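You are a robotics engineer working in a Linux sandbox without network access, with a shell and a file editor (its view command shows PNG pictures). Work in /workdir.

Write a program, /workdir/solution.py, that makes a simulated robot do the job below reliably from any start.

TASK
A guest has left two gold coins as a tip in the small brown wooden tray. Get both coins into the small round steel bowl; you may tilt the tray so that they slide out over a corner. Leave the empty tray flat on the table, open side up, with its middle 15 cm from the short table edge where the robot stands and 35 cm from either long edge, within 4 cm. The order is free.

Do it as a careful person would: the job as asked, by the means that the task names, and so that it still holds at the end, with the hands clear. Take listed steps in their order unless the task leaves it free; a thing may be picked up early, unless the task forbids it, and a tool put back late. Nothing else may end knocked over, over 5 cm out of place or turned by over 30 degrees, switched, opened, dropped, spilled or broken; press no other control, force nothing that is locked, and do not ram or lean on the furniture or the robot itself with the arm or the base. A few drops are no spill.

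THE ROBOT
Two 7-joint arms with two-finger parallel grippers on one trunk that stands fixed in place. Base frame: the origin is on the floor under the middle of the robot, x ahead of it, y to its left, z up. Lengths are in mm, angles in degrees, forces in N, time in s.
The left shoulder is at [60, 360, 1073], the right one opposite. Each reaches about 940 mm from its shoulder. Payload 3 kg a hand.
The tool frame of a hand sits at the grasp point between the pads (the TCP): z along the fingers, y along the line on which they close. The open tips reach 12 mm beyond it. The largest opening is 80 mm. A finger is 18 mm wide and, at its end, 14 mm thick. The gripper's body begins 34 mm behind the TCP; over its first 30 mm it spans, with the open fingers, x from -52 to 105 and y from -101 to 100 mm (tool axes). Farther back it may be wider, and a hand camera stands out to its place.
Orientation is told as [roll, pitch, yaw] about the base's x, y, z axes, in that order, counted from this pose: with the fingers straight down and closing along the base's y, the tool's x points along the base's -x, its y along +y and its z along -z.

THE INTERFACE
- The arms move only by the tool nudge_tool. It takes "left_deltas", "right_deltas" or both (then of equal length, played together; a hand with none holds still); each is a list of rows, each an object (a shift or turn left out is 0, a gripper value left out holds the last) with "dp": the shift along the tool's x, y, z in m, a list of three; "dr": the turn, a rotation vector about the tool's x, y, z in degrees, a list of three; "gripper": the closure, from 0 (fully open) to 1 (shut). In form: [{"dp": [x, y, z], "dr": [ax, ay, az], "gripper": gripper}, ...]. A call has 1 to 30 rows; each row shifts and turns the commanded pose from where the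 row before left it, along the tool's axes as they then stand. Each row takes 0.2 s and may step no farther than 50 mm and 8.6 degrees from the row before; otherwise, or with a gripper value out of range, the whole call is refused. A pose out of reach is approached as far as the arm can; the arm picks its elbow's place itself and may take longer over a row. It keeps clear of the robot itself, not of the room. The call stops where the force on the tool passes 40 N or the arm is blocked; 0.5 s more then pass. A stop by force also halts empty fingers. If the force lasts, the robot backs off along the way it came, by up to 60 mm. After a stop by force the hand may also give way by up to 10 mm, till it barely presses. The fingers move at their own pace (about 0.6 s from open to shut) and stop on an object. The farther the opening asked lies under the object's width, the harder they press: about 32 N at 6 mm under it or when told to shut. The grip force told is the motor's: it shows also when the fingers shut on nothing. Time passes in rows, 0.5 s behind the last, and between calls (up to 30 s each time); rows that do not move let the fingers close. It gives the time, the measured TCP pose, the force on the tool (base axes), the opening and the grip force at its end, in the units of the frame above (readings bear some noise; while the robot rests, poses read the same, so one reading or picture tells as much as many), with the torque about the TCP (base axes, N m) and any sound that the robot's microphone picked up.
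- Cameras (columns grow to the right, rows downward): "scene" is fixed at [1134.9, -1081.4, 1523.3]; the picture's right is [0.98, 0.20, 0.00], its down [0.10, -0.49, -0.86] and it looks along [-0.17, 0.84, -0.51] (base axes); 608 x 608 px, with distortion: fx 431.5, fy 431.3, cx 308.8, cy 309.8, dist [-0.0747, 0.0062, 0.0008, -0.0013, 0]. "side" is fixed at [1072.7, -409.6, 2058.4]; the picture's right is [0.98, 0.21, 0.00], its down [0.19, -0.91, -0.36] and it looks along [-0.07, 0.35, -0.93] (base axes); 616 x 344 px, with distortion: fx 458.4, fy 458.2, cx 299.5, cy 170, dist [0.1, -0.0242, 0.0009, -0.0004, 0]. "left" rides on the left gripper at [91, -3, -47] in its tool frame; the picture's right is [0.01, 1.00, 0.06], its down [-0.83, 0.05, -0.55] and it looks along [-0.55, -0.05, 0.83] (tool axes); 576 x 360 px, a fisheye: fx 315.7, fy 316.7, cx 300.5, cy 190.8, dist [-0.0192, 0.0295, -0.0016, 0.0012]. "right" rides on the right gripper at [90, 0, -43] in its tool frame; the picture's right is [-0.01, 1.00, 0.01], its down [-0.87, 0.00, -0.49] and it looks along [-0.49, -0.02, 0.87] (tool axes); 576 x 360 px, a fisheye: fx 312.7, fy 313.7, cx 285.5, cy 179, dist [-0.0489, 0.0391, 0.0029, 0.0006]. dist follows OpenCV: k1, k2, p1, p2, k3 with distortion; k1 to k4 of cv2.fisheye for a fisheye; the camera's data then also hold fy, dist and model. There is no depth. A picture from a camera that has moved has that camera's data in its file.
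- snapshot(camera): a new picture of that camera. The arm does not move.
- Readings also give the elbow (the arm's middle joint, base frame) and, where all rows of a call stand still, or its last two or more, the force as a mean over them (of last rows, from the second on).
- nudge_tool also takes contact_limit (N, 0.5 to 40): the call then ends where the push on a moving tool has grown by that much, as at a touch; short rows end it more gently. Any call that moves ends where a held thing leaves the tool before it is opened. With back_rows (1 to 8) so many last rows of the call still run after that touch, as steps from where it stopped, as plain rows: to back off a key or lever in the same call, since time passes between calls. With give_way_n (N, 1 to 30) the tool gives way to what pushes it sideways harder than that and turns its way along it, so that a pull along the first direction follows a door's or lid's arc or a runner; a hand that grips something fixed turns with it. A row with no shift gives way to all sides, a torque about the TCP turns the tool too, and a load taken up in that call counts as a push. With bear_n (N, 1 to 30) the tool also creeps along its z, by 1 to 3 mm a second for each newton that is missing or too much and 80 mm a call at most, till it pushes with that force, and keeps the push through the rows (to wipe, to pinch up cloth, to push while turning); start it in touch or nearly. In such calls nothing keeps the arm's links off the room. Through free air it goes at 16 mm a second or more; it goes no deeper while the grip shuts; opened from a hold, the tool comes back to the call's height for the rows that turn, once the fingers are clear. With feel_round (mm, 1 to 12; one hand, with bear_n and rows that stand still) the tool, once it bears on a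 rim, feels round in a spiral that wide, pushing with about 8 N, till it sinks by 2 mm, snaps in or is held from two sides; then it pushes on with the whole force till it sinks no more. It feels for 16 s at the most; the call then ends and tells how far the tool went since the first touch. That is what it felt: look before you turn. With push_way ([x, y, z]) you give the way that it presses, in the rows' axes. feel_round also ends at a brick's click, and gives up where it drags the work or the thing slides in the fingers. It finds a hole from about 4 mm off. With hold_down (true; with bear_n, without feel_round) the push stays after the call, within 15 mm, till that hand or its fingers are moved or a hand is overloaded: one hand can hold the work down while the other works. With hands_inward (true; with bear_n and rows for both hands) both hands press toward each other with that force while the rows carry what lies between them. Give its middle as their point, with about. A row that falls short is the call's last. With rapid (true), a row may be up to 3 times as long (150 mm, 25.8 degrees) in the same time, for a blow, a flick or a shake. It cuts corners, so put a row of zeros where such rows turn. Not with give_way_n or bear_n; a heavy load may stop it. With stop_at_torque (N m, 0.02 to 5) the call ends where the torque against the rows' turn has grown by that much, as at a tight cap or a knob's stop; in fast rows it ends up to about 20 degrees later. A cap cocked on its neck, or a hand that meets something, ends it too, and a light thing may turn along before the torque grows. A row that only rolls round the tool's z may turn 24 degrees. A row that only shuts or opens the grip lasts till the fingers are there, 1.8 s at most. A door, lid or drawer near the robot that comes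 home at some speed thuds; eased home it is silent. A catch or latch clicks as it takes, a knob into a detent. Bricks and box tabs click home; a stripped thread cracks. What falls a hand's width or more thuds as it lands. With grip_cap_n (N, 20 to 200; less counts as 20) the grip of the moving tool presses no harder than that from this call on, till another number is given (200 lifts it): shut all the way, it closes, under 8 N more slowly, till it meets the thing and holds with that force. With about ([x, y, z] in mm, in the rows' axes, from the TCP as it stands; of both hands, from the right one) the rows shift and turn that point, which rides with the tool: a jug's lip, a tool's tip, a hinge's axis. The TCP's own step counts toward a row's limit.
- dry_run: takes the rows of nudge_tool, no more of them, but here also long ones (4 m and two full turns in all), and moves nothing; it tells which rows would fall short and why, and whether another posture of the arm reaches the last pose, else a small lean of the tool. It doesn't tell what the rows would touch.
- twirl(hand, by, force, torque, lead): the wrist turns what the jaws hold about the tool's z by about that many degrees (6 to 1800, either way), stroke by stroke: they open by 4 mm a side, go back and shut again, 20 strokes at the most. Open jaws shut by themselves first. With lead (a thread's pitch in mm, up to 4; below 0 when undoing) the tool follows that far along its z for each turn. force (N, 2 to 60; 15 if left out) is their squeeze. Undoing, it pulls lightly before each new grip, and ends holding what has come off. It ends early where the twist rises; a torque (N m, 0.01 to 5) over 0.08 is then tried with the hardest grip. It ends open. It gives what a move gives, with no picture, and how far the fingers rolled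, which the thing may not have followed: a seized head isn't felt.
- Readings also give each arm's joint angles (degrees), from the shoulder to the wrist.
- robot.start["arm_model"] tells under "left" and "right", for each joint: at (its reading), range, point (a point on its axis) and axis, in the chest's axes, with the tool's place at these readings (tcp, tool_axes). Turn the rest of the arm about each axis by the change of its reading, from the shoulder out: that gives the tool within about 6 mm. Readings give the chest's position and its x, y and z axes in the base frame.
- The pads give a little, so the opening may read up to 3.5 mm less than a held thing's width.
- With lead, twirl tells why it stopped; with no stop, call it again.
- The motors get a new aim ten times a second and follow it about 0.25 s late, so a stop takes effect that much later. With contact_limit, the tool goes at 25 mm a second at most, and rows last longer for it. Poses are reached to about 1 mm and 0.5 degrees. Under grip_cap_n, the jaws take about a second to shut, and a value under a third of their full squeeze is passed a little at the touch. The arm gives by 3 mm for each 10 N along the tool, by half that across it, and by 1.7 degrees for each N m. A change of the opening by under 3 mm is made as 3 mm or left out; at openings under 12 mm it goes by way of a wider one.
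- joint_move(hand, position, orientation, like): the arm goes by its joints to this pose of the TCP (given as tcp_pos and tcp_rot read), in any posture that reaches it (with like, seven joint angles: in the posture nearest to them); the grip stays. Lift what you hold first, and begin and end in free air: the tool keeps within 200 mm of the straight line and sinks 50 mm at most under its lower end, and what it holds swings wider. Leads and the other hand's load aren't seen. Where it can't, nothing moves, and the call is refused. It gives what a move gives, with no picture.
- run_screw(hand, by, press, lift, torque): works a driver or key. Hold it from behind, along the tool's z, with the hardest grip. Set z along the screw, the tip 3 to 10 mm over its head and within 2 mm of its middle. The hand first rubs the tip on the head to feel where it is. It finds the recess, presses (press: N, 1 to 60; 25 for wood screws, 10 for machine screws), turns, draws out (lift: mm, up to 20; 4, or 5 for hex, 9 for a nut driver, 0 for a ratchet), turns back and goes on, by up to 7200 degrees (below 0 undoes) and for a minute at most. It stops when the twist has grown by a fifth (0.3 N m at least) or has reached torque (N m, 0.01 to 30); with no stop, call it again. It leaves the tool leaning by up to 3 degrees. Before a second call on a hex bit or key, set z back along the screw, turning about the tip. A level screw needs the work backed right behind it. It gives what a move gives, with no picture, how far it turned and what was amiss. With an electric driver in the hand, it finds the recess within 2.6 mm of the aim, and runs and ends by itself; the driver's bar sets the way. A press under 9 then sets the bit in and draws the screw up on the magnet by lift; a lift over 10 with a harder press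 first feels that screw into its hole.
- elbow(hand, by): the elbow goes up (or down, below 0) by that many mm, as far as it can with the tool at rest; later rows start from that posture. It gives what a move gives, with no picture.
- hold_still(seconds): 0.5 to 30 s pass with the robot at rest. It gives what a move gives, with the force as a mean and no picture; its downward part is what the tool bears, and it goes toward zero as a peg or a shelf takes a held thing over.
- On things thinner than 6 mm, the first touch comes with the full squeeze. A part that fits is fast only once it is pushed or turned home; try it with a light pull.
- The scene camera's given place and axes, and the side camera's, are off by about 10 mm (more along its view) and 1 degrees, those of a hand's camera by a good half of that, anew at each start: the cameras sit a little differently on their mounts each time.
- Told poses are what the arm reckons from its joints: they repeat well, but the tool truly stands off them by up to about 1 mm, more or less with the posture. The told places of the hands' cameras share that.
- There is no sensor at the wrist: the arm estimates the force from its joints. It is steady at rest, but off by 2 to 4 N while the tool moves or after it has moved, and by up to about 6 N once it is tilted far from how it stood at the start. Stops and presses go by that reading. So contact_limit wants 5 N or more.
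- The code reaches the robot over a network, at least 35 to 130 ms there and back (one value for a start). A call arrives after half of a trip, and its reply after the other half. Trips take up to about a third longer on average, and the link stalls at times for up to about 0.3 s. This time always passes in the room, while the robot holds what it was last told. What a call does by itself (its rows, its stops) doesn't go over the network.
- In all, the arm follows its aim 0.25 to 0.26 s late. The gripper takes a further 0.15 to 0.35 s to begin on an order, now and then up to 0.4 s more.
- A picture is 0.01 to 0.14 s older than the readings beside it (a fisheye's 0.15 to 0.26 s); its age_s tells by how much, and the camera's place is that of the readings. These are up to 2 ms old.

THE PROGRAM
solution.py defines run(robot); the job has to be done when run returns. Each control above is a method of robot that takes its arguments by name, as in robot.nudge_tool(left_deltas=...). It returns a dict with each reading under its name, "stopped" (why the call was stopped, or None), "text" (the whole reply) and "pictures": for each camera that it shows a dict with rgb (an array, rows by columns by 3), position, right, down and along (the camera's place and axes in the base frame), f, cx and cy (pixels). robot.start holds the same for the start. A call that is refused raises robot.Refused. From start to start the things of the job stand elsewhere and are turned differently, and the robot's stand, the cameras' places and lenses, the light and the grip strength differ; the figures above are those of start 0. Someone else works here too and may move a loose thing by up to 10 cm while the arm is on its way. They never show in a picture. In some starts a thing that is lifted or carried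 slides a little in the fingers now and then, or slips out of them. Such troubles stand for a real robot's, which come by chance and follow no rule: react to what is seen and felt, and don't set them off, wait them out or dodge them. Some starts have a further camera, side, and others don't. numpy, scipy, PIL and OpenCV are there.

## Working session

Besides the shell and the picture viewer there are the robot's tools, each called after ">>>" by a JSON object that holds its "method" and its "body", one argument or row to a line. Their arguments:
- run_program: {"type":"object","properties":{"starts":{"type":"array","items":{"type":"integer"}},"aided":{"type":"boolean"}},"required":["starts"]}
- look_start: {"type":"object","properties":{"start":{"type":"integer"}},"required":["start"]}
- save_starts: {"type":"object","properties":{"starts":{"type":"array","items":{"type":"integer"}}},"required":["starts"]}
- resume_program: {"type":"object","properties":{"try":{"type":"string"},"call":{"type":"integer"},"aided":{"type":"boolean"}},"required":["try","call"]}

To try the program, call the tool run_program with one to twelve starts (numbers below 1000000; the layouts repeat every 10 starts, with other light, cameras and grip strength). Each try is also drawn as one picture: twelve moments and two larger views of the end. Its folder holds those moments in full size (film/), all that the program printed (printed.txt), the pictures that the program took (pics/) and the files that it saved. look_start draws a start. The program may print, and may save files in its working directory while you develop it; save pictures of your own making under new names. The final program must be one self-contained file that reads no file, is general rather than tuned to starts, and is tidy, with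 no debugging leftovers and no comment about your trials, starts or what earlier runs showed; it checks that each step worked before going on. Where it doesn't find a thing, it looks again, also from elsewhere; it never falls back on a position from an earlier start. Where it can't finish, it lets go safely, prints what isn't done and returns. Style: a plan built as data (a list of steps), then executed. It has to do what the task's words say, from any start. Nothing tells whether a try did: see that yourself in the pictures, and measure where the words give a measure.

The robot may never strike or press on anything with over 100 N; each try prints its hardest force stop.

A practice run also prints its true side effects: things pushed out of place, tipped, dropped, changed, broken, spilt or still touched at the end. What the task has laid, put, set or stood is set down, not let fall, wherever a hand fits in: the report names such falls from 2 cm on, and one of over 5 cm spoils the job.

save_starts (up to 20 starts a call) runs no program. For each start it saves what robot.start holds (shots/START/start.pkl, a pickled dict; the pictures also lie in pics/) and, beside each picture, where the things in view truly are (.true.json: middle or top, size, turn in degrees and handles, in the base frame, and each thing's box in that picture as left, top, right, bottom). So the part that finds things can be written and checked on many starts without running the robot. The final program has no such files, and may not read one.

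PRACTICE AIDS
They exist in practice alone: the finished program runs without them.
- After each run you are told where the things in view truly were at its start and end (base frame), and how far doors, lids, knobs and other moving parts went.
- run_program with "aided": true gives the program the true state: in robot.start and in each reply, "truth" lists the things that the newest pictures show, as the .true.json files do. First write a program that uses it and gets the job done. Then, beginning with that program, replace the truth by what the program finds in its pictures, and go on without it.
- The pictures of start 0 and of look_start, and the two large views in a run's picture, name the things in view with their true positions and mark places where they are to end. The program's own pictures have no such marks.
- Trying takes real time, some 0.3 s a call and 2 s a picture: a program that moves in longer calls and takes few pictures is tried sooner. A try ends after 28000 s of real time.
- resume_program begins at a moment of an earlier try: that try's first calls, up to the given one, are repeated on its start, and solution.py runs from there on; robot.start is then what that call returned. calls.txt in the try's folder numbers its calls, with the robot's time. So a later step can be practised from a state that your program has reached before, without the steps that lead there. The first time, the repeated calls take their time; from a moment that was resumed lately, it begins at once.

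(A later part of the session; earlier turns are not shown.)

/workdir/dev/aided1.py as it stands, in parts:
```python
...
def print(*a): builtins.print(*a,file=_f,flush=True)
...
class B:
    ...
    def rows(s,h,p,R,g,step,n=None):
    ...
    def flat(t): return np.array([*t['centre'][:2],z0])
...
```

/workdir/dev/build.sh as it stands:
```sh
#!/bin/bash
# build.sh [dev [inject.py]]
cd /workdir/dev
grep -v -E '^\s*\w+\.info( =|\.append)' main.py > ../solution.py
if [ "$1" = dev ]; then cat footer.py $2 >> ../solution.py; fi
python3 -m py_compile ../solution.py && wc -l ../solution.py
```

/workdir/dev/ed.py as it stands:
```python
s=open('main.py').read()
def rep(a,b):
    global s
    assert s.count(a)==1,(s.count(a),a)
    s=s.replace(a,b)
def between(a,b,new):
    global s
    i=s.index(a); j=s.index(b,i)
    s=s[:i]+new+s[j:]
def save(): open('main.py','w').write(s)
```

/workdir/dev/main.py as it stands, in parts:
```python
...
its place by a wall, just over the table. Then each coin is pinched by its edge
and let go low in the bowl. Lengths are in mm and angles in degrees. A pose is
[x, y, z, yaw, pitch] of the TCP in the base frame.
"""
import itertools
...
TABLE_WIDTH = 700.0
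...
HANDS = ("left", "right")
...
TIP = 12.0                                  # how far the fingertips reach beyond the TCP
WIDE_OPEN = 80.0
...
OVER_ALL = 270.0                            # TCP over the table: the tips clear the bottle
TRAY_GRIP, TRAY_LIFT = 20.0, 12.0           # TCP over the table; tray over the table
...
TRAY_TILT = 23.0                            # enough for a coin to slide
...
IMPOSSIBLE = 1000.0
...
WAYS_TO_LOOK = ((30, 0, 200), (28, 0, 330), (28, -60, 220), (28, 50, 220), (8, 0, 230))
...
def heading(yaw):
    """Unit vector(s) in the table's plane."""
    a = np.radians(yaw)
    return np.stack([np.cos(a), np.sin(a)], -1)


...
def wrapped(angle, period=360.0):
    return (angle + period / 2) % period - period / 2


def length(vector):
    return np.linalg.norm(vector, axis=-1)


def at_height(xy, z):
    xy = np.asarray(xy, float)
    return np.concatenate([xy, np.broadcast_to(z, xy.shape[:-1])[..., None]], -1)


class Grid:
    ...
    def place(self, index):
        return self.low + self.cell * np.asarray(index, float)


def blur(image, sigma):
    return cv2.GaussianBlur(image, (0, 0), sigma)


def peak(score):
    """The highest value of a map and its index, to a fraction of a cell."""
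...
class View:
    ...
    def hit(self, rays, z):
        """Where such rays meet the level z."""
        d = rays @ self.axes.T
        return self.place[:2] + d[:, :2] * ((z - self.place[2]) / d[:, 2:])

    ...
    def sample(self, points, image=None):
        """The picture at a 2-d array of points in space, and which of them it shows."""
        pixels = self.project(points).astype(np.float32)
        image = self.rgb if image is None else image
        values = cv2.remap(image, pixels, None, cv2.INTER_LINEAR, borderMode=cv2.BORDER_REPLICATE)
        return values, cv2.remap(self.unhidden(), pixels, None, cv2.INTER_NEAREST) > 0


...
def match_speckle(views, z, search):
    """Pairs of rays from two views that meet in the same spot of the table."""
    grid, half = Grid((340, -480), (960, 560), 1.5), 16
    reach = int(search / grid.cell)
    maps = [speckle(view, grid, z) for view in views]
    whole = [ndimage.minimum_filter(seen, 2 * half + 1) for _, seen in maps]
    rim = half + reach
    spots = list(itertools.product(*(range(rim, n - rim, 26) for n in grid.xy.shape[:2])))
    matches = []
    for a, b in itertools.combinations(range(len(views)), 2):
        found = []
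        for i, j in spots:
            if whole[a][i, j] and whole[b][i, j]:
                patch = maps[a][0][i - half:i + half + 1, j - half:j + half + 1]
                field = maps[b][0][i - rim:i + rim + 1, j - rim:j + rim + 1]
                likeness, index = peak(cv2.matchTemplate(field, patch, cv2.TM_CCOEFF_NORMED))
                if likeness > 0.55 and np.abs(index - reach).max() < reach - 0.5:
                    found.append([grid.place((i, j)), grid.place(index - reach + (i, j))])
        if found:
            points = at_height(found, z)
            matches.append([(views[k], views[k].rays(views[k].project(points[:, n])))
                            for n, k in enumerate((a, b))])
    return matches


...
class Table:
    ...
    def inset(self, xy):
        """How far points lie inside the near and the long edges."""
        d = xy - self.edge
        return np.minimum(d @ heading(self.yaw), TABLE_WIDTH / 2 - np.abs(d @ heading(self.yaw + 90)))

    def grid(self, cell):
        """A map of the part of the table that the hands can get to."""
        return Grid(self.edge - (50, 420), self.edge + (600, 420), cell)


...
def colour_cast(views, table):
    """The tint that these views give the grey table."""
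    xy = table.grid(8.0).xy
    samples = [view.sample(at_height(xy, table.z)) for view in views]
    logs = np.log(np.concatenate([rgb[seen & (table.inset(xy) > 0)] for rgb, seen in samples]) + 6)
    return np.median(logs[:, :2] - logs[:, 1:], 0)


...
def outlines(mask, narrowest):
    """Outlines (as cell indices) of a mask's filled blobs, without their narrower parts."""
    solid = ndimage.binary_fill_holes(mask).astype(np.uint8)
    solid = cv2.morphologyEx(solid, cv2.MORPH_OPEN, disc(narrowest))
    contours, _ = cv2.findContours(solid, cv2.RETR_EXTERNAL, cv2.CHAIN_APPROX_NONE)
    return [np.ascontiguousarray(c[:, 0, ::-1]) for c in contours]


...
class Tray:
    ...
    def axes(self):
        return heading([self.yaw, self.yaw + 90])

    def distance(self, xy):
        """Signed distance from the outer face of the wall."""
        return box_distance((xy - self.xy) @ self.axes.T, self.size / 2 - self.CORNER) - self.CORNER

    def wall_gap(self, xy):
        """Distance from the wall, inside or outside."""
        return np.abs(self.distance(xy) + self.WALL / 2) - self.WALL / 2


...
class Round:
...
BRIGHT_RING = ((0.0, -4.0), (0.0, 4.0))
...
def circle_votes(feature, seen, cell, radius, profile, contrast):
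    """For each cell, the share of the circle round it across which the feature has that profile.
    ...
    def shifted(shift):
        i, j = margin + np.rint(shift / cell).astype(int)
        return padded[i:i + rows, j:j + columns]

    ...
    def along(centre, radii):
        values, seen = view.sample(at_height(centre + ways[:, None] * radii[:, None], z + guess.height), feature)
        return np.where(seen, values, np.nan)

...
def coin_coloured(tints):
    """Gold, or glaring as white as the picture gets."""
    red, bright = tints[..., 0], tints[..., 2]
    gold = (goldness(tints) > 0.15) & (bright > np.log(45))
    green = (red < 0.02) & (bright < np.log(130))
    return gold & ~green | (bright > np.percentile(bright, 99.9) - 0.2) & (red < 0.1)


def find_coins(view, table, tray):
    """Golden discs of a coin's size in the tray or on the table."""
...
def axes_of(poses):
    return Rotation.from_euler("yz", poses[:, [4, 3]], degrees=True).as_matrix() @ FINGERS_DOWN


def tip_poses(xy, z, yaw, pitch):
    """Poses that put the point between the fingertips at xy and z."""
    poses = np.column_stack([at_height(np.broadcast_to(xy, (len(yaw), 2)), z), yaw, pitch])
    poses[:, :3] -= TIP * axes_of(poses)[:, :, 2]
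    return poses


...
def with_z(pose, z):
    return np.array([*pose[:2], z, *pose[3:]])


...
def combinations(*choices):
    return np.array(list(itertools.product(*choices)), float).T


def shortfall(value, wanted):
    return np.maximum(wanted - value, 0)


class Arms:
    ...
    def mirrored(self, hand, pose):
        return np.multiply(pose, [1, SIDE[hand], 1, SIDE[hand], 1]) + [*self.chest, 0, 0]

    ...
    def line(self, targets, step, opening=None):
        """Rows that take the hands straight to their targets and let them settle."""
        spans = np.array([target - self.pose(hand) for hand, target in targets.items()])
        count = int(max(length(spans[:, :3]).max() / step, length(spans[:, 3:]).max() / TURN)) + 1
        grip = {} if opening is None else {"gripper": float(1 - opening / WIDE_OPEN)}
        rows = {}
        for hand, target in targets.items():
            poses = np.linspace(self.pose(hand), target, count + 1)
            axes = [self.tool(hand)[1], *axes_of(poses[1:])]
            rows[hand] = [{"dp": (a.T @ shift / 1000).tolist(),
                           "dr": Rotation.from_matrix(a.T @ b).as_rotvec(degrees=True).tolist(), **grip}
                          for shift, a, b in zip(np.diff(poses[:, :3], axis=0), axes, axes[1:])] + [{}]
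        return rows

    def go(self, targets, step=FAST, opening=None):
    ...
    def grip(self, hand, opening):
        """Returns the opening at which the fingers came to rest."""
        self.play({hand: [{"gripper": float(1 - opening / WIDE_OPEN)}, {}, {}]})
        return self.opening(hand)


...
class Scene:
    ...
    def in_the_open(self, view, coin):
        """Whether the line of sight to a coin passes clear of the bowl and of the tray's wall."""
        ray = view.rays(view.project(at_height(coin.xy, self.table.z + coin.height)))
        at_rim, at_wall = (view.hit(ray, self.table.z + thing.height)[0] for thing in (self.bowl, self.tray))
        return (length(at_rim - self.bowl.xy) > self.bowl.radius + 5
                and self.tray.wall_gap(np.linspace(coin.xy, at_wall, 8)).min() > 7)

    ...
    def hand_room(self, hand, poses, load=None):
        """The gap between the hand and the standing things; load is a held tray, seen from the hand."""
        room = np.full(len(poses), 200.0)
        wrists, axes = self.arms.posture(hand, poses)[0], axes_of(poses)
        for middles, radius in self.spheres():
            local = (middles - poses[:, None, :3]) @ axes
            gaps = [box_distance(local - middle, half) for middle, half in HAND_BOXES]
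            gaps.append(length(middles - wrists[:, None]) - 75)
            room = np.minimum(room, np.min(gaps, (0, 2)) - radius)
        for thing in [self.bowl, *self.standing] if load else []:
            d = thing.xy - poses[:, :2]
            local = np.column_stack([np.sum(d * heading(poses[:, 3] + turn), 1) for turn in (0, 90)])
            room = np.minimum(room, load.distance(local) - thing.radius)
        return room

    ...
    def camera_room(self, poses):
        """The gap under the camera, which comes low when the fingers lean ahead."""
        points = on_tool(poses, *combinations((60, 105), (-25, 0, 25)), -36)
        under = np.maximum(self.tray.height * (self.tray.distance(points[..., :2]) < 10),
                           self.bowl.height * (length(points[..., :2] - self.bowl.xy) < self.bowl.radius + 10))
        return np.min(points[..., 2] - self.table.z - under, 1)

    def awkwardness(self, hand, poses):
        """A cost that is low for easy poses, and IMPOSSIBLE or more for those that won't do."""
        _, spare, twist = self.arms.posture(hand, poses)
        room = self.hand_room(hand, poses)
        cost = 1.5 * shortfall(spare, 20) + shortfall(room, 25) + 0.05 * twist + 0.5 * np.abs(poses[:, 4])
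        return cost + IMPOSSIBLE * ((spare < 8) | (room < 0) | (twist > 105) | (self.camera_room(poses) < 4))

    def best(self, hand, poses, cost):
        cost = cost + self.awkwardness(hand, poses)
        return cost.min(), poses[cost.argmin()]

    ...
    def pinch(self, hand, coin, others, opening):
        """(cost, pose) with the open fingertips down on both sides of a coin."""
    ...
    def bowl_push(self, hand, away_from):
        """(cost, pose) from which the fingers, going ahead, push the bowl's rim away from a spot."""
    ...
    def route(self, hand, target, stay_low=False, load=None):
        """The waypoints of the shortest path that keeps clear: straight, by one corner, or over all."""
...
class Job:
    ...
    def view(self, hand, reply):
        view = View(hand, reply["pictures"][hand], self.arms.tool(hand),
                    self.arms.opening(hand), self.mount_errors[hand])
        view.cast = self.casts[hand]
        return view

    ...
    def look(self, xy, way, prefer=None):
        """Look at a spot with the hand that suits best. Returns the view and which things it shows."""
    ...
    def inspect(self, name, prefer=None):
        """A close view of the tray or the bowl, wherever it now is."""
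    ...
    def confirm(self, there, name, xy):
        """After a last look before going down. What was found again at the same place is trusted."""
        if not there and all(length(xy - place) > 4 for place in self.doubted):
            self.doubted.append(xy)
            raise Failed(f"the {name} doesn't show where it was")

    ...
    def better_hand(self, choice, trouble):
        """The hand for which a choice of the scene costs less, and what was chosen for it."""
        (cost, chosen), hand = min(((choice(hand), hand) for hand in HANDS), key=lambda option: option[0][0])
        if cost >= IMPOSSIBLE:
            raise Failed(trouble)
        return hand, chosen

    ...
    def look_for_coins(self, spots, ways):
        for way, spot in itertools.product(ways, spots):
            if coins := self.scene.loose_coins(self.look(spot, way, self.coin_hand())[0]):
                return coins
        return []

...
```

View /workdir/runs/011_start58/film.png

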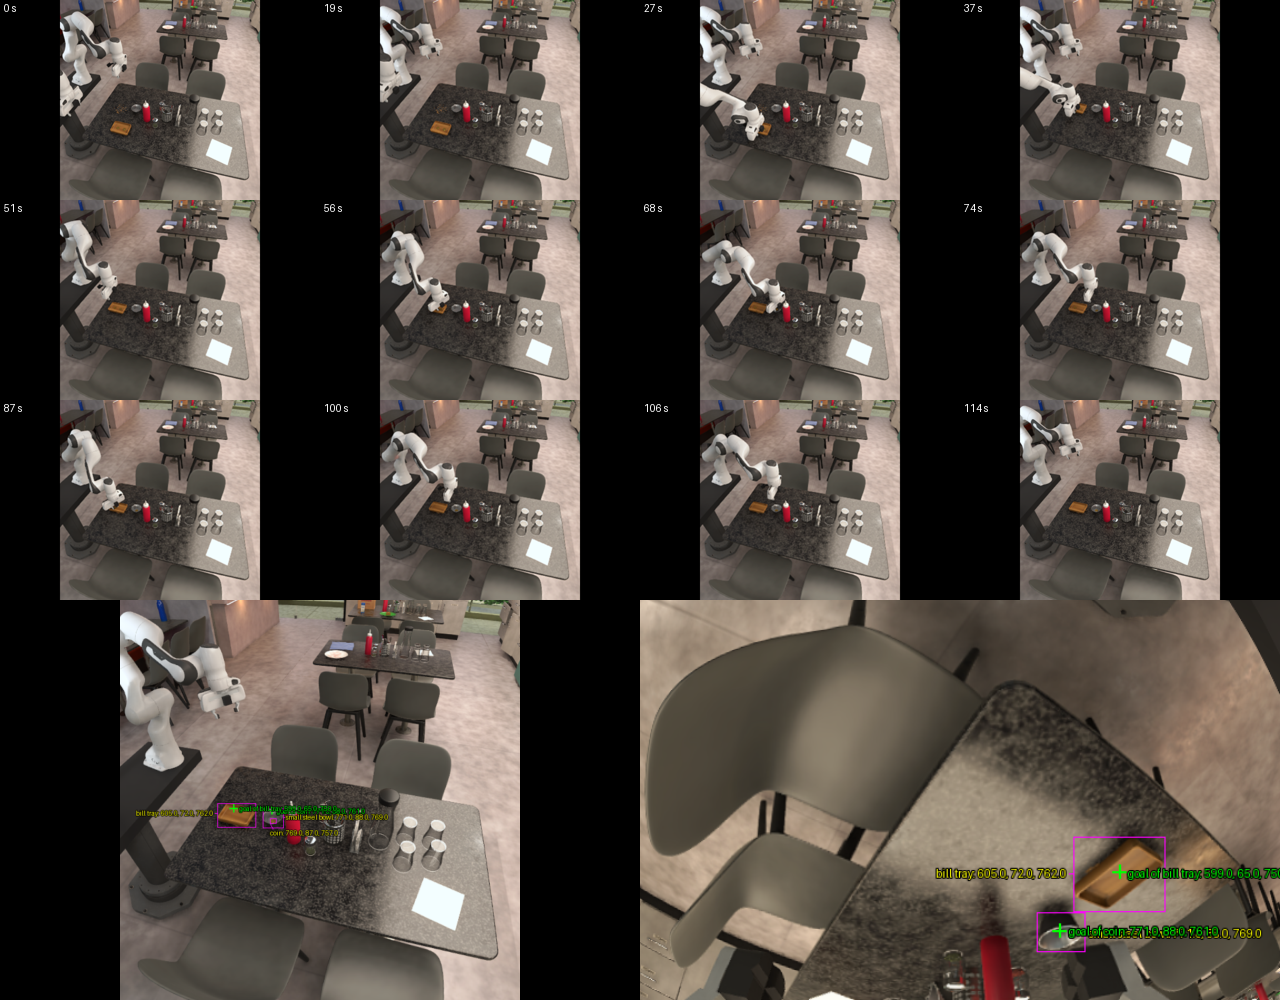

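```bash
cd /workdir/dev && ./build.sh && awk 'length>100 {print FNR": "$0}' ../solution.py; cut -c1-200 ../runs/011_start58/trace.txt | sed -n 10,80p
```

```text
1375 ../solution.py
281:         return np.minimum(d @ heading(self.yaw), TABLE_WIDTH / 2 - np.abs(d @ heading(self.yaw + 90)))
305:         edge = ahead[round(i)] * heading(yaw) + (across[round(j)] + TABLE_WIDTH / 2) * heading(yaw + 90)
421:         if cv2.contourArea(outline) * grid.cell ** 2 < 4000 or len(free) * grid.cell < (130 if expected else 300):
424:         rough = Tray(grid.place(middle), yaw + 90 * (sides[1] > sides[0]), np.sort(sides)[::-1] * grid.cell - 6)
427:         if share > 0.65 and 105 < tray.size[0] < 165 and abs(tray.size[0] / tray.size[1] - Tray.ASPECT) < 0.15:
462:         step = np.min([shifted(way * (radius + a)) - shifted(way * (radius + b)) for a, b in profile], 0)
471:         values, seen = view.sample(at_height(centre + ways[:, None] * radii[:, None], z + guess.height), feature)
478:         step = np.min([along(x[:2], radii + 0.6 * a) - along(x[:2], radii + 0.6 * b) for a, b in profile], 0)
483:         fit = least_squares(lambda c, p=points: length(p - c[:2]) - c[2], x, loss="cauchy", f_scale=0.5)
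494:     votes = [(*peak(on_table * circle_votes(light, seen, grid.cell, r, BRIGHT_RING, 0.2)), r) for r in radii]
505:     slope = (np.dstack(np.gradient(blur(light, 0.6))) @ [1, 1j]) ** 2       # squared, it has no sign
506:     edges = ndimage.gaussian_filter(slope, 1.5) / (ndimage.gaussian_filter(np.abs(slope), 1.5) + 0.01)
554:     flat, seen = view.sample(at_height(grid.xy, table.z + heights), np.dstack([shine, coin_coloured(tints)]))
592:     spice = dark & (chilli | herbs) & ~ndimage.maximum_filter(ndimage.minimum_filter(ketchup, 9), 17)
604:         for outline in outlines((shown > 0.5) & seen & (table.inset(grid.xy) > 5), narrowest / grid.cell):
642:     return poses[:, None, :3] + at_height(np.column_stack([x, y]), z) @ axes_of(poses).transpose(0, 2, 1)
716:                            "dr": Rotation.from_matrix(a.T @ b).as_rotvec(degrees=True).tolist(), **grip}
717:                           for shift, a, b in zip(np.diff(poses[:, :3], axis=0), axes, axes[1:])] + [{}]
739: # ---------------------------------------------------------------- what is known, and choices from it
762:         at_rim, at_wall = (view.hit(ray, self.table.z + thing.height)[0] for thing in (self.bowl, self.tray))
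768:         return [coin for coin in find_coins(view, self.table, self.tray) if self.in_the_open(view, coin)]
777:         """The gap between the hand and the standing things; load is a held tray, seen from the hand."""
787:             local = np.column_stack([np.sum(d * heading(poses[:, 3] + turn), 1) for turn in (0, 90)])
792:         """The gap round the fingers down on the table; with coins, also to those and the tray's wall."""
794:             x, y = combinations(np.linspace(-9, 9, 5), np.linspace(-1, 1, 17) * (opening / 2 + thickness))
808:                            self.bowl.height * (length(points[..., :2] - self.bowl.xy) < self.bowl.radius + 10))
815:         cost = 1.5 * shortfall(spare, 20) + shortfall(room, 25) + 0.05 * twist + 0.5 * np.abs(poses[:, 4])
816:         return cost + IMPOSSIBLE * ((spare < 8) | (room < 0) | (twist > 105) | (self.camera_room(poses) < 4))
823:         """(cost, pose) to look at a spot in about that way; view is any earlier one of this hand."""
826:         more, turn, higher, pitch = combinations((-6, 0, 6, 12, 20), range(-60, 61, 15), (0, 60, 140), (-10, 0, 10, 20))
828:         eyes = at_height(xy - heading(yaw) * (height * np.tan(np.radians(slant)))[:, None], self.table.z + height)
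842:         """Where the tray should lie: on the goal, or shifted and turned as far as other things need."""
844:         trays = [Tray(self.goal + s * heading(w), self.tray.yaw + t, self.tray.size) for s, w, t in zip(shift, way, turn)]
846:         k = np.argmin(0.04 * shift ** 2 + 0.1 * np.abs(turn) + shortfall(room, 18) + 20 * shortfall(room, 3))
852:         """(cost, poses): to take the tray by a wall, to lay it at place, and to tilt its raised side up."""
854:         wall, side, shift, flip = combinations((0, 1), (-1, 1), (0, -0.25, 0.25, -0.5, 0.5), (-180, 0, 180))
855:         spots = np.where(wall[:, None], np.column_stack([shift, side]), np.column_stack([side, shift]))
858:                             t.yaw + 90 * (1 - wall) + flip, np.zeros(len(wall))) for t in (tray, place)]
863:             stages.append(stages[1] + np.outer(lift, [0, 0, 1, 0, 0]) - np.outer(ahead, [0, 0, 0, 0, TRAY_TILT]))
877:         cost = 6 * shortfall(room, 6) + IMPOSSIBLE * (room < 1.5) + 4 * np.abs(shift) + 2 * np.abs(pitch)
881:         """(cost, poses): the shut fingertips on a coin's face, and where they leave it fit for a pinch."""
883:             gaps = [length(xy - thing.xy) - thing.radius for thing in [self.bowl, *self.standing, *others]]
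895:                 cost, pose = self.best(hand, poses, offset + 6 * shortfall(room, 5) + IMPOSSIBLE * (room < 0.5)
897:                 cost += self.pinch(hand, Round(path[-1], coin.radius, coin.height), others, opening)[0]
902:         """(cost, pose) from which the fingers, going ahead, push the bowl's rim away from a spot."""
908:         gaps = [self.tray.distance(ends)] + [length(ends - thing.xy) - thing.radius for thing in self.standing]
910:         return self.best(hand, poses, cost + np.abs(turn) + IMPOSSIBLE * (np.min(gaps, 0) < self.bowl.radius + 8))
913:         """(cost, pose) with the fingertips low in the middle of the bowl, or, if that is too far, over its near half."""
920:         """The waypoints of the shortest path that keeps clear: straight, by one corner, or over all."""
931:             return length(np.diff(corners[:, :3], axis=0)).sum() / 50 + (tight + short).max() * IMPOSSIBLE / 12
939:             paths.append([with_z(end, max(end[2], self.table.z + OVER_ALL)) for end in ends] + [target])
987:             self.arms.go({hand: self.arms.mirrored(hand, pose) for hand in HANDS}, opening=WIDE_OPEN)
998:         self.casts = {hand: colour_cast([v for v in views if v.hand == hand], table) for hand in HANDS}
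1010:         """Look at a spot with the hand that suits best. Returns the view and which things it shows."""
1036:         """After a last look before going down. What was found again at the same place is trusted."""
1064:         (cost, chosen), hand = min(((choice(hand), hand) for hand in HANDS), key=lambda option: option[0][0])
1102:                                                        "no hand can take the tray where it should go")
1105:         self.confirm(seen and length(seen.xy - tray.xy) < 7 and abs(wrapped(seen.yaw - tray.yaw, 180)) < 5,
1118:         load = Tray((tray.xy - take[:2]) @ heading([take[3], take[3] + 90]).T, tray.yaw - take[3], tray.size)
1120:         for corner in scene.route(hand, with_z(leave, leave[2] + TRAY_LIFT), stay_low=True, load=load):
1140:         """A coin was lost between these places. It may have come to rest on or against a wall there."""
1144:         sides = (tray.axes * np.copysign(1, local)[:, None])[np.argsort(tray.size / 2 - np.abs(local))]
1153:         """Draw that side of the tray back and raise it: a coin on or against its wall falls flat."""
1166:         hand, pose = self.better_hand(lambda h: scene.bowl_push(h, away_from), "the bowl can't be shifted")
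1202:         spots = table.edge + combinations((220, 0, -220), (80, 250, 420)).T @ heading([table.yaw + 90, table.yaw])
1247:             rest = np.array([*scene.tray.xy, scene.table.z + Tray.WALL + TIP, wrapped(scene.tray.yaw, 180), 0])
1284:         """Put the nearest of these coins into the bowl. After misses, vary the coin and the way to take it."""
1306:         views = itertools.chain([self.inspect("bowl")], (self.look(scene.bowl.xy, way)[0] for way in WAYS_TO_LOOK[:0:-1]))
1317:                 print("A coin slipped out over the bowl and shows nowhere else: it is taken to lie in it.")
1323:         if coins := self.look_for_coins([self.scene.bowl.xy, self.scene.tray.xy], WAYS_TO_LOOK[::4]):
14 place_tray/inspect/look/travel/go r 21.5 [686.1, -136.7, 907.7] [0.6, 0.4] Fz -0.5 w 80.2 
   see 10 (array([ 720.8, -124.3]), 0, array([139.2,  95.2])) [770.3  86.1] [(215, 885, 23), (88, 977, 158), (88, 973, -19)]
16 place_tray/carry_tray/travel/go r 23.3 [721.3, -170.3, 813.1] [-0.2, 0.5] Fz -0.7 w 22.0 
18 place_tray/carry_tray/lower r 26.5 [721.0, -169.7, 771.7] [-0.3, 0.4] Fz 0.2 w 22.0 
19 place_tray/carry_tray/grip r 28.1 [721.0, -169.7, 771.6] [-0.2, 0.5] Fz 0.2 w 4.2 
20 place_tray/carry_tray/go r 29.6 [721.7, -170.6, 782.3] [-0.1, 0.4] Fz -3.7 w 4.2 
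22 place_tray/carry_tray/go r 31.8 [661.0, -76.1, 783.7] [0.4, 0.4] Fz -1.9 w 4.2 
24 place_tray/carry_tray/go r 34.0 [599.9, 18.6, 781.8] [-0.1, 0.3] Fz -1.2 w 4.2 
25 place_tray/carry_tray/let_go/set_down/lower r 37.0 [600.1, 19.1, 771.5] [-0.2, 0.3] Fz 2.3 w 4.2 
26 place_tray/carry_tray/let_go/set_down/grip r 38.6 [599.9, 18.9, 769.8] [-0.2, 0.0] Fz -0.8 w 22.0 
27 place_tray/carry_tray/let_go/rise/go r 40.4 [599.7, 19.4, 812.6] [-0.3, 0.0] Fz -0.8 w 22.0 
28 place_tray/inspect/look/travel/go r 41.9 [564.4, 51.9, 909.8] [0.0, 0.9] Fz -0.5 w 80.2 
   see 14 (array([601.4,  64.9]), 0, array([140.3,  95.1])) [770.2  87. ] [(215, 885, 23), (88, 977, 158), (88, 973, -19)]
30 inspect/look/travel/park/go r 45.5 [470.2, -370.8, 1082.8] [-9.9, 34.9] Fz -1.6 w 80.2 
31 fill_bowl/inspect/look/travel/go l 48.5 [742.8, 90.8, 910.0] [0.1, 0.9] Fz -1.1 w 80.2 
   see 15 False [772.  87.] [(215, 885, 23), (88, 977, 158), (88, 973, -19)]
33 nearby/inspect/look/travel/go l 50.8 [573.9, 67.9, 910.6] [-0.3, 0.9] Fz -1.8 w 80.2 
   see 16 (array([603. ,  64.6]), 0, array([140.9,  95.9])) [772.8  86.9] [(215, 885, 23), (88, 977, 158), (88, 973, -19)]
35 fill_bowl/transfer/take_coin/travel/go l 53.1 [630.4, 64.6, 812.4] [-0.1, -25.1] Fz -1.2 w 33.8 
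37 fill_bowl/transfer/take_coin/touch_down/lower l 56.5 [628.5, 65.2, 773.3] [0.2, -25.0] Fz -1.0 w 33.8 
38 fill_bowl/transfer/take_coin/touch_down/lower l 59.1 [628.3, 65.0, 766.9] [0.1, -25.0] Fz -0.6 w 33.8 stopped in row 10 (left hand): the force on the tool changed by as much as was asked; the 
39 fill_bowl/transfer/take_coin/touch_down l 59.9 [628.3, 64.9, 766.9] [0.0, -25.1] Fz 1.5 w 33.8 
40 fill_bowl/transfer/take_coin/grip l 61.5 [628.4, 64.7, 766.8] [0.0, -25.1] Fz 2.0 w 23.2 
41 fill_bowl/transfer/take_coin/carry_coin/go l 63.1 [628.7, 65.5, 805.0] [0.1, -25.1] Fz -1.9 w 23.2 
42 fill_bowl/transfer/drop_in_bowl/carry_coin/go l 65.6 [772.3, 87.6, 805.7] [-0.2, -20.1] Fz -0.7 w 23.2 
44 fill_bowl/transfer/drop_in_bowl/lower l 67.7 [773.3, 85.9, 782.6] [0.2, -19.6] Fz -1.5 w 23.2 
45 fill_bowl/transfer/drop_in_bowl/grip l 69.1 [773.3, 86.0, 782.6] [0.2, -19.6] Fz -1.5 w 29.3 
46 fill_bowl/transfer/drop_in_bowl/grip l 70.7 [773.3, 86.0, 782.6] [0.2, -19.6] Fz -1.4 w 14.1 
47 inspect/look/travel/rise/go l 72.4 [772.9, 86.8, 812.8] [0.2, -19.6] Fz -0.7 w 14.1 
48 check_bowl/inspect/look/travel/go l 73.8 [745.1, 88.5, 910.9] [-0.2, 0.7] Fz -1.3 w 79.4 
   see 19 False [773.1  86.6] [(215, 885, 23), (88, 977, 158), (88, 973, -19)]
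50 nearby/inspect/look/travel/go l 75.9 [575.6, 67.4, 910.5] [-0.2, 0.7] Fz 0.1 w 79.4 
   see 20 (array([603.9,  68.5]), 0, array([140.9,  96.3])) [770.1  87.1] [(215, 885, 23), (88, 977, 158), (88, 973, -19)]
52 fill_bowl/transfer/take_coin/travel/go l 78.3 [575.8, 66.8, 812.7] [0.0, -29.8] Fz -1.8 w 33.4 
54 fill_bowl/transfer/take_coin/touch_down/lower l 81.6 [577.3, 67.0, 773.4] [0.1, -29.8] Fz -0.4 w 33.4 
55 fill_bowl/transfer/take_coin/touch_down/lower l 84.3 [577.5, 67.2, 767.1] [0.1, -30.2] Fz -1.5 w 33.4 stopped in row 10 (left hand): the force on the tool changed by as much as was asked; the 
56 fill_bowl/transfer/take_coin/touch_down l 85.1 [577.5, 67.2, 767.1] [0.1, -30.2] Fz 0.6 w 33.4 
57 fill_bowl/transfer/take_coin/grip l 86.7 [577.5, 66.7, 767.0] [0.0, -30.2] Fz 1.0 w 23.6 
58 fill_bowl/transfer/take_coin/carry_coin/go l 88.3 [576.5, 67.5, 804.9] [0.1, -30.2] Fz -0.6 w 23.6 
59 fill_bowl/transfer/drop_in_bowl/carry_coin/go l 91.2 [769.8, 88.3, 805.9] [0.0, -19.9] Fz -1.0 w 23.6 
61 fill_bowl/transfer/drop_in_bowl/lower l 93.4 [770.4, 86.5, 782.2] [0.0, -19.9] Fz -1.9 w 23.6 
62 fill_bowl/transfer/drop_in_bowl/grip l 95.0 [770.4, 86.5, 782.2] [0.0, -19.9] Fz -1.8 w 29.3 
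63 fill_bowl/transfer/drop_in_bowl/grip l 96.6 [770.4, 86.5, 782.2] [0.0, -19.9] Fz -1.8 w 14.4 
64 inspect/look/travel/rise/go l 98.3 [770.5, 86.2, 812.5] [0.0, -19.9] Fz -0.1 w 14.4 
65 check_bowl/inspect/look/travel/go l 99.7 [742.5, 90.1, 910.9] [-0.1, 0.8] Fz 0.7 w 80.2 
   see 23 False [771.7  86.7] [(215, 885, 23), (88, 977, 158), (88, 973, -19)]
67 leave_no_coin/look_for_coins/look/travel/go l 101.1 [743.7, 89.6, 910.5] [0.0, 0.7] Fz 0.5 w 80.2 
   see 24 False [771.6  87.4] [(215, 885, 23), (88, 977, 158), (88, 973, -19)]
69 leave_no_coin/look_for_coins/look/travel/go l 103.6 [577.1, 69.6, 911.7] [0.0, 0.7] Fz -1.7 w 80.2 
   see 25 (array([605.8,  71.7]), 0, array([140.4,  96.2])) [769.3  87.1] [(215, 885, 23), (88, 977, 158), (88, 973, -19)]
71 leave_no_coin/look_for_coins/look/travel/go l 106.4 [775.8, 90.3, 939.9] [0.3, 1.1] Fz -0.4 w 80.2 
   see 26 False [772.2  86.9] [(215, 885, 23), (88, 977, 158), (88, 973, -19)]
73 leave_no_coin/look_for_coins/look/travel/go l 108.9 [640.8, 72.1, 912.1] [19.8, 0.6] Fz -1.3 w 80.2 
   see 27 (array([606.1,  71.1]), 0, array([139.5,  97.6])) [772.6  86.9] [(215, 885, 23), (88, 977, 158), (88, 973, -19)]
75 place_tray/inspect/look/travel/go l 111.0 [578.1, 73.6, 911.5] [0.0, 0.9] Fz -0.3 w 80.2 
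   see 28 (array([605.9,  71.6]), 0, array([140.7,  96.3])) [770.   86.8] [(215, 885, 23), (88, 977, 158), (88, 973, -19)]
77 clear_hands/park/go l 114.1 [470.6, 370.2, 1082.7] [-10.0, -35.0] Fz -1.2 w 80.2 
```

```bash
cd /workdir/dev && cp main.py main_v2.py && cat > e6.py <<'EOF'
from ed import *
rep('''and let go low in the bowl. Lengths are in mm and angles in degrees. A pose is
[x, y, z, yaw, pitch] of the TCP in the base frame.
''', '''and let go low in the bowl. A coin that slips out is looked for and taken again;
if it leans on a wall, it is first brought to lie flat.

Lengths are in mm and angles in degrees. A pose is [x, y, z, yaw, pitch] of the
TCP in the base frame.
''')
rep('''        d = xy - self.edge
        return np.minimum(d @ heading(self.yaw), TABLE_WIDTH / 2 - np.abs(d @ heading(self.yaw + 90)))
''', '''        ahead, aside = ((xy - self.edge) @ heading(self.yaw + turn) for turn in (0, 90))
        return np.minimum(ahead, TABLE_WIDTH / 2 - np.abs(aside))
''')
rep('''        edge = ahead[round(i)] * heading(yaw) + (across[round(j)] + TABLE_WIDTH / 2) * heading(yaw + 90)
''', '''        edge = (ahead[round(i)], across[round(j)] + TABLE_WIDTH / 2) @ heading([yaw, yaw + 90])
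''')
rep('''    found = []
    for outline in outlines(wood, 9):
        free = outline[inner[tuple(outline.T)]]
        if cv2.contourArea(outline) * grid.cell ** 2 < 4000 or len(free) * grid.cell < (130 if expected else 300):
            continue
        middle, sides, yaw = cv2.minAreaRect(outline)
        rough = Tray(grid.place(middle), yaw + 90 * (sides[1] > sides[0]), np.sort(sides)[::-1] * grid.cell - 6)
''', '''    shortest = 130 if expected else 300
    found = []
    for outline in outlines(wood, 9):
        free = outline[inner[tuple(outline.T)]]
        if cv2.contourArea(outline) * grid.cell ** 2 < 4000 or len(free) * grid.cell < shortest:
            continue
        middle, sides, yaw = cv2.minAreaRect(outline)
        rough = Tray(grid.place(middle), yaw + 90 * (sides[1] > sides[0]),
                     np.sort(sides)[::-1] * grid.cell - 6)
''')
rep('''        if share > 0.65 and 105 < tray.size[0] < 165 and abs(tray.size[0] / tray.size[1] - Tray.ASPECT) < 0.15:
''', '''        long, short = tray.size
        if share > 0.65 and 105 < long < 165 and abs(long / short - Tray.ASPECT) < 0.15:
''')
rep('''        step = np.min([shifted(way * (radius + a)) - shifted(way * (radius + b)) for a, b in profile], 0)
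''', '''        step = np.min([shifted(way * (radius + a)) - shifted(way * (radius + b))
                       for a, b in profile], 0)
''')
rep('''        values, seen = view.sample(at_height(centre + ways[:, None] * radii[:, None], z + guess.height), feature)
''', '''        spokes = at_height(centre + ways[:, None] * radii[:, None], z + guess.height)
        values, seen = view.sample(spokes, feature)
''')
rep('''        step = np.min([along(x[:2], radii + 0.6 * a) - along(x[:2], radii + 0.6 * b) for a, b in profile], 0)
''', '''        step = np.min([along(x[:2], radii + 0.6 * a) - along(x[:2], radii + 0.6 * b)
                       for a, b in profile], 0)
''')
rep('''        fit = least_squares(lambda c, p=points: length(p - c[:2]) - c[2], x, loss="cauchy", f_scale=0.5)
''', '''        fit = least_squares(lambda c, p=points: length(p - c[:2]) - c[2], x,
                            loss="cauchy", f_scale=0.5)
''')
rep('''    votes = [(*peak(on_table * circle_votes(light, seen, grid.cell, r, BRIGHT_RING, 0.2)), r) for r in radii]
''', '''    votes = [(*peak(on_table * circle_votes(light, seen, grid.cell, r, BRIGHT_RING, 0.2)), r)
             for r in radii]
''')
rep('''    slope = (np.dstack(np.gradient(blur(light, 0.6))) @ [1, 1j]) ** 2       # squared, it has no sign
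    edges = ndimage.gaussian_filter(slope, 1.5) / (ndimage.gaussian_filter(np.abs(slope), 1.5) + 0.01)
''', '''    slope = (np.dstack(np.gradient(blur(light, 0.6))) @ [1, 1j]) ** 2   # squared, it has no sign
    strength = ndimage.gaussian_filter(np.abs(slope), 1.5)
    edges = ndimage.gaussian_filter(slope, 1.5) / (strength + 0.01)
''')
rep('''    flat, seen = view.sample(at_height(grid.xy, table.z + heights), np.dstack([shine, coin_coloured(tints)]))
''', '''    flat, seen = view.sample(at_height(grid.xy, table.z + heights),
                             np.dstack([shine, coin_coloured(tints)]))
''')
rep('''    spice = dark & (chilli | herbs) & ~ndimage.maximum_filter(ndimage.minimum_filter(ketchup, 9), 17)
''', '''    at_bottle = ndimage.maximum_filter(ndimage.minimum_filter(ketchup, 9), 17)
    spice = dark & (chilli | herbs) & ~at_bottle
''')
rep('''        for outline in outlines((shown > 0.5) & seen & (table.inset(grid.xy) > 5), narrowest / grid.cell):
''', '''        blobs = (shown > 0.5) & seen & (table.inset(grid.xy) > 5)
        for outline in outlines(blobs, narrowest / grid.cell):
''')
rep('''    return poses[:, None, :3] + at_height(np.column_stack([x, y]), z) @ axes_of(poses).transpose(0, 2, 1)
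''', '''    points = at_height(np.column_stack([x, y]), z)
    return poses[:, None, :3] + points @ axes_of(poses).transpose(0, 2, 1)
''')
rep('''            rows[hand] = [{"dp": (a.T @ shift / 1000).tolist(),
                           "dr": Rotation.from_matrix(a.T @ b).as_rotvec(degrees=True).tolist(), **grip}
                          for shift, a, b in zip(np.diff(poses[:, :3], axis=0), axes, axes[1:])] + [{}]
''', '''            shifts = np.diff(poses[:, :3], axis=0)
            rows[hand] = [{"dp": (a.T @ shift / 1000).tolist(),
                           "dr": Rotation.from_matrix(a.T @ b).as_rotvec(degrees=True).tolist(),
                           **grip} for shift, a, b in zip(shifts, axes, axes[1:])] + [{}]
''')
rep("# ---------------------------------------------------------------- what is known, and choices from it",
    "# ---------------------------------------------------------------- the scene")
rep('''        at_rim, at_wall = (view.hit(ray, self.table.z + thing.height)[0] for thing in (self.bowl, self.tray))
''', '''        at_rim = view.hit(ray, self.table.z + self.bowl.height)[0]
        at_wall = view.hit(ray, self.table.z + self.tray.height)[0]
''')
rep('''        return [coin for coin in find_coins(view, self.table, self.tray) if self.in_the_open(view, coin)]
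''', '''        coins = find_coins(view, self.table, self.tray)
        return [coin for coin in coins if self.in_the_open(view, coin)]
''')
rep('''        """The gap between the hand and the standing things; load is a held tray, seen from the hand."""
''', '''        """The gap from the hand to the standing things; load is a held tray, as the hand has it."""
''')
rep('''            d = thing.xy - poses[:, :2]
            local = np.column_stack([np.sum(d * heading(poses[:, 3] + turn), 1) for turn in (0, 90)])
            room = np.minimum(room, load.distance(local) - thing.radius)
''', '''            offsets = thing.xy - poses[:, :2]
            local = [np.sum(offsets * heading(poses[:, 3] + turn), 1) for turn in (0, 90)]
            room = np.minimum(room, load.distance(np.column_stack(local)) - thing.radius)
''')
rep('''        """The gap round the fingers down on the table; with coins, also to those and the tray's wall."""
        def footprint(thickness):
            x, y = combinations(np.linspace(-9, 9, 5), np.linspace(-1, 1, 17) * (opening / 2 + thickness))
''', '''        """The gap round the lowered fingers; with coins, also to those and to the tray's wall."""
        def footprint(thickness):
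            outer = opening / 2 + thickness
            x, y = combinations(np.linspace(-9, 9, 5), np.linspace(-outer, outer, 17))
''')
rep('''        under = np.maximum(self.tray.height * (self.tray.distance(points[..., :2]) < 10),
                           self.bowl.height * (length(points[..., :2] - self.bowl.xy) < self.bowl.radius + 10))
''', '''        over_tray = self.tray.distance(points[..., :2]) < 10
        over_bowl = length(points[..., :2] - self.bowl.xy) < self.bowl.radius + 10
        under = np.maximum(self.tray.height * over_tray, self.bowl.height * over_bowl)
''')
rep('''        cost = 1.5 * shortfall(spare, 20) + shortfall(room, 25) + 0.05 * twist + 0.5 * np.abs(poses[:, 4])
        return cost + IMPOSSIBLE * ((spare < 8) | (room < 0) | (twist > 105) | (self.camera_room(poses) < 4))
''', '''        strain = 1.5 * shortfall(spare, 20) + 0.05 * twist + 0.5 * np.abs(poses[:, 4])
        barred = (spare < 8) | (room < 0) | (twist > 105) | (self.camera_room(poses) < 4)
        return strain + shortfall(room, 25) + IMPOSSIBLE * barred
''')
rep('''        """(cost, pose) to look at a spot in about that way; view is any earlier one of this hand."""
''', '''        """(cost, pose) to look at a spot in about that way; view is any one of this hand's."""
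''')
rep('''        more, turn, higher, pitch = combinations((-6, 0, 6, 12, 20), range(-60, 61, 15), (0, 60, 140), (-10, 0, 10, 20))
''', '''        more, turn, higher, pitch = combinations((-6, 0, 6, 12, 20), range(-60, 61, 15),
                                                 (0, 60, 140), (-10, 0, 10, 20))
''')
rep('''        eyes = at_height(xy - heading(yaw) * (height * np.tan(np.radians(slant)))[:, None], self.table.z + height)
''', '''        back = height * np.tan(np.radians(slant))
        eyes = at_height(xy - heading(yaw) * back[:, None], self.table.z + height)
''')
rep('''        """Where the tray should lie: on the goal, or shifted and turned as far as other things need."""
''', '''        """Where the tray should lie: on the goal, or shifted and turned as other things need it."""
''')
rep('''        trays = [Tray(self.goal + s * heading(w), self.tray.yaw + t, self.tray.size) for s, w, t in zip(shift, way, turn)]
''', '''        trays = [Tray(self.goal + s * heading(w), self.tray.yaw + t, self.tray.size)
                 for s, w, t in zip(shift, way, turn)]
''')
rep('''        k = np.argmin(0.04 * shift ** 2 + 0.1 * np.abs(turn) + shortfall(room, 18) + 20 * shortfall(room, 3))
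''', '''        crowding = shortfall(room, 18) + 20 * shortfall(room, 3)
        k = np.argmin(0.04 * shift ** 2 + 0.1 * np.abs(turn) + crowding)
''')
rep('''        """(cost, poses): to take the tray by a wall, to lay it at place, and to tilt its raised side up."""
        tray = self.tray
        wall, side, shift, flip = combinations((0, 1), (-1, 1), (0, -0.25, 0.25, -0.5, 0.5), (-180, 0, 180))
        spots = np.where(wall[:, None], np.column_stack([shift, side]), np.column_stack([side, shift]))
        spots = spots * (tray.size - Tray.WALL) / 2
        stages = [tip_poses(t.xy + spots @ t.axes, self.table.z + TRAY_GRIP - TIP,
                            t.yaw + 90 * (1 - wall) + flip, np.zeros(len(wall))) for t in (tray, place)]
''', '''        """(cost, poses): to take the tray by a wall, to lay it at place, and to raise a side."""
        tray = self.tray
        wall, side, shift, flip = combinations((0, 1), (-1, 1), (0, -0.25, 0.25, -0.5, 0.5),
                                               (-180, 0, 180))
        spots = np.where(wall, [shift, side], [side, shift]).T * (tray.size - Tray.WALL) / 2
        stages = [tip_poses(t.xy + spots @ t.axes, self.table.z + TRAY_GRIP - TIP,
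                            t.yaw + 90 * (1 - wall) + flip, np.zeros(len(wall)))
                  for t in (tray, place)]
''')
rep('''            stages.append(stages[1] + np.outer(lift, [0, 0, 1, 0, 0]) - np.outer(ahead, [0, 0, 0, 0, TRAY_TILT]))
''', '''            tilted = stages[1].copy()
            tilted[:, 2] += lift
            tilted[:, 4] -= TRAY_TILT * ahead
            stages.append(tilted)
''')
rep('''        cost = 6 * shortfall(room, 6) + IMPOSSIBLE * (room < 1.5) + 4 * np.abs(shift) + 2 * np.abs(pitch)
        return self.best(hand, poses, cost)
''', '''        cost = 6 * shortfall(room, 6) + 4 * np.abs(shift) + 2 * np.abs(pitch)
        return self.best(hand, poses, cost + IMPOSSIBLE * (room < 1.5))
''')
rep('''        """(cost, poses): the shut fingertips on a coin's face, and where they leave it fit for a pinch."""
        def free(xy):
            gaps = [length(xy - thing.xy) - thing.radius for thing in [self.bowl, *self.standing, *others]]
''', '''        """(cost, poses): the shut fingertips on a coin, and where they leave it fit for a pinch."""
        def free(xy):
            gaps = [length(xy - t.xy) - t.radius for t in [self.bowl, *self.standing, *others]]
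''')
rep('''                cost, pose = self.best(hand, poses, offset + 6 * shortfall(room, 5) + IMPOSSIBLE * (room < 0.5)
                                       + self.awkwardness(hand, ends))
                cost += self.pinch(hand, Round(path[-1], coin.radius, coin.height), others, opening)[0]
''', '''                costs = offset + 6 * shortfall(room, 5) + IMPOSSIBLE * (room < 0.5)
                cost, pose = self.best(hand, poses, costs + self.awkwardness(hand, ends))
                dragged = Round(path[-1], coin.radius, coin.height)
                cost += self.pinch(hand, dragged, others, opening)[0]
''')
rep('''        """(cost, pose) from which the fingers, going ahead, push the bowl's rim away from a spot."""
''', '''        """(cost, pose) from which the fingers, going ahead, push the bowl away from a spot."""
''')
rep('''        gaps = [self.tray.distance(ends)] + [length(ends - thing.xy) - thing.radius for thing in self.standing]
''', '''        gaps = [self.tray.distance(ends)] + [length(ends - t.xy) - t.radius for t in self.standing]
        barred = np.min(gaps, 0) < self.bowl.radius + 8
''')
rep("IMPOSSIBLE * (np.min(gaps, 0) < self.bowl.radius + 8))", "IMPOSSIBLE * barred)")
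rep('''        """(cost, pose) with the fingertips low in the middle of the bowl, or, if that is too far, over its near half."""
''', '''        """(cost, pose) with the tips low in the bowl or, if that is too far, over its near half."""
''')
rep('''        """The waypoints of the shortest path that keeps clear: straight, by one corner, or over all."""
''', '''        """The waypoints of the shortest clear path: straight, by one corner, or over all."""
''')
rep('''            return length(np.diff(corners[:, :3], axis=0)).sum() / 50 + (tight + short).max() * IMPOSSIBLE / 12
''', '''            way = length(np.diff(corners[:, :3], axis=0)).sum()
            return way / 50 + (tight + short).max() * IMPOSSIBLE / 12
''')
rep('''            paths.append([with_z(end, max(end[2], self.table.z + OVER_ALL)) for end in ends] + [target])
''', '''            high = self.table.z + OVER_ALL
            paths.append([with_z(end, max(end[2], high)) for end in ends] + [target])
''')
rep('''            self.arms.go({hand: self.arms.mirrored(hand, pose) for hand in HANDS}, opening=WIDE_OPEN)
''', '''            targets = {hand: self.arms.mirrored(hand, pose) for hand in HANDS}
            self.arms.go(targets, opening=WIDE_OPEN)
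''')
rep('''        self.casts = {hand: colour_cast([v for v in views if v.hand == hand], table) for hand in HANDS}
''', '''        for hand in HANDS:
            self.casts[hand] = colour_cast([view for view in views if view.hand == hand], table)
''')
rep('''        """Look at a spot with the hand that suits best. Returns the view and which things it shows."""
''', '''        """Look at a spot with the hand that suits best. Returns the view and what it shows."""
''')
rep('''        """After a last look before going down. What was found again at the same place is trusted."""
''', '''        """Judge a last look before going down. What is found again at the same place is trusted."""
''')
rep('''        (cost, chosen), hand = min(((choice(hand), hand) for hand in HANDS), key=lambda option: option[0][0])
''', '''        options = [(*choice(hand), hand) for hand in HANDS]
        cost, chosen, hand = min(options, key=lambda option: option[0])
''')
rep('"no hand can take the tray where it should go")', '"no hand can carry the tray")')
rep('''        self.confirm(seen and length(seen.xy - tray.xy) < 7 and abs(wrapped(seen.yaw - tray.yaw, 180)) < 5,
                     "tray", tray.xy)
''', '''        self.confirm(seen and seen.lies_like(tray), "tray", tray.xy)
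''')
rep('''    def wall_gap(self, xy):
''', '''    def lies_like(self, other):
        return length(self.xy - other.xy) < 7 and abs(wrapped(self.yaw - other.yaw, 180)) < 5

    def wall_gap(self, xy):
''')
rep('''        load = Tray((tray.xy - take[:2]) @ heading([take[3], take[3] + 90]).T, tray.yaw - take[3], tray.size)
        bowl = scene.bowl
        for corner in scene.route(hand, with_z(leave, leave[2] + TRAY_LIFT), stay_low=True, load=load):
''', '''        hand_axes = heading([take[3], take[3] + 90])
        load = Tray(hand_axes @ (tray.xy - take[:2]), tray.yaw - take[3], tray.size)
        bowl, arrival = scene.bowl, with_z(leave, leave[2] + TRAY_LIFT)
        for corner in scene.route(hand, arrival, stay_low=True, load=load):
''')
rep('''        """A coin was lost between these places. It may have come to rest on or against a wall there."""
''', '''        """A coin was lost between these places. It may now rest on or against a wall there."""
''')
rep('''        sides = (tray.axes * np.copysign(1, local)[:, None])[np.argsort(tray.size / 2 - np.abs(local))]
''', '''        outward = tray.axes * np.copysign(1, local)[:, None]
        sides = outward[np.argsort(tray.size / 2 - np.abs(local))]
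''')
rep('''        """Draw that side of the tray back and raise it: a coin on or against its wall falls flat."""
''', '''        """Draw that side of the tray back and raise it: a coin on or at its wall falls flat."""
''')
rep('''        hand, pose = self.better_hand(lambda h: scene.bowl_push(h, away_from), "the bowl can't be shifted")
''', '''        hand, pose = self.better_hand(lambda h: scene.bowl_push(h, away_from),
                                      "no hand can shift the bowl")
''')
rep('''        spots = table.edge + combinations((220, 0, -220), (80, 250, 420)).T @ heading([table.yaw + 90, table.yaw])
''', '''        offsets = combinations((220, 0, -220), (80, 250, 420)).T
        spots = table.edge + offsets @ heading([table.yaw + 90, table.yaw])
''')
rep('''            rest = np.array([*scene.tray.xy, scene.table.z + Tray.WALL + TIP, wrapped(scene.tray.yaw, 180), 0])
''', '''            floor = scene.table.z + Tray.WALL
            rest = np.array([*scene.tray.xy, floor + TIP, wrapped(scene.tray.yaw, 180), 0])
''')
rep('''        """Put the nearest of these coins into the bowl. After misses, vary the coin and the way to take it."""
''', '''        """Put the nearest of these coins into the bowl. After misses, vary the coin and grip."""
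''')
rep('''        views = itertools.chain([self.inspect("bowl")], (self.look(scene.bowl.xy, way)[0] for way in WAYS_TO_LOOK[:0:-1]))
''', '''        further = (self.look(scene.bowl.xy, way)[0] for way in WAYS_TO_LOOK[:0:-1])
        views = itertools.chain([self.inspect("bowl")], further)
''')
rep('print("A coin slipped out over the bowl and shows nowhere else: it is taken to lie in it.")',
    'print("A coin fell over the bowl and shows nowhere else; it is taken to be in it.")')
rep('''        if coins := self.look_for_coins([self.scene.bowl.xy, self.scene.tray.xy], WAYS_TO_LOOK[::4]):
''', '''        spots = [self.scene.bowl.xy, self.scene.tray.xy]
        if coins := self.look_for_coins(spots, (WAYS_TO_LOOK[0], WAYS_TO_LOOK[-1])):
''')
save()
EOF
python3 e6.py && ./build.sh && awk 'length>100 {print FNR": "$0}' ../solution.py
cat > unused.py <<'EOF'
import ast,collections,re
src=open('/workdir/solution.py').read(); t=ast.parse(src)
loads=collections.Counter()
for n in ast.walk(t):
    if isinstance(n,ast.Name) and isinstance(n.ctx,ast.Load): loads[n.id]+=1
    if isinstance(n,ast.Attribute) and isinstance(n.ctx,ast.Load): loads[n.attr]+=1
for n in ast.walk(t):
    if isinstance(n,(ast.FunctionDef,ast.ClassDef)) and not loads[n.name]: print('unused def',n.name)
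    if isinstance(n,ast.Attribute) and isinstance(n.ctx,ast.Store) and not loads[n.attr]: print('unused attr',n.attr)
    if isinstance(n,ast.alias) and not loads[(n.asname or n.name)]: print('unused import',n.name)
    if isinstance(n,ast.FunctionDef):
        l={x.id for x in ast.walk(n) if isinstance(x,ast.Name) and isinstance(x.ctx,ast.Load)}
        s={x.id for x in ast.walk(n) if isinstance(x,ast.Name) and isinstance(x.ctx,ast.Store)}|{a.arg for a in n.args.args}
        for v in s-l-{'_','self','cls'}: print('unused local',n.name,v)
for n in t.body:
    if isinstance(n,ast.Assign):
        for x in ast.walk(n):
            if isinstance(x,ast.Name) and isinstance(x.ctx,ast.Store) and not loads[x.id]: print('unused const',x.id)
EOF
python3 unused.py; grep -n "info" ../solution.py
```

```text
1421 ../solution.py
unused def run
unused def __init__
unused def __init__
unused def __init__
unused def __init__
unused def __init__
```

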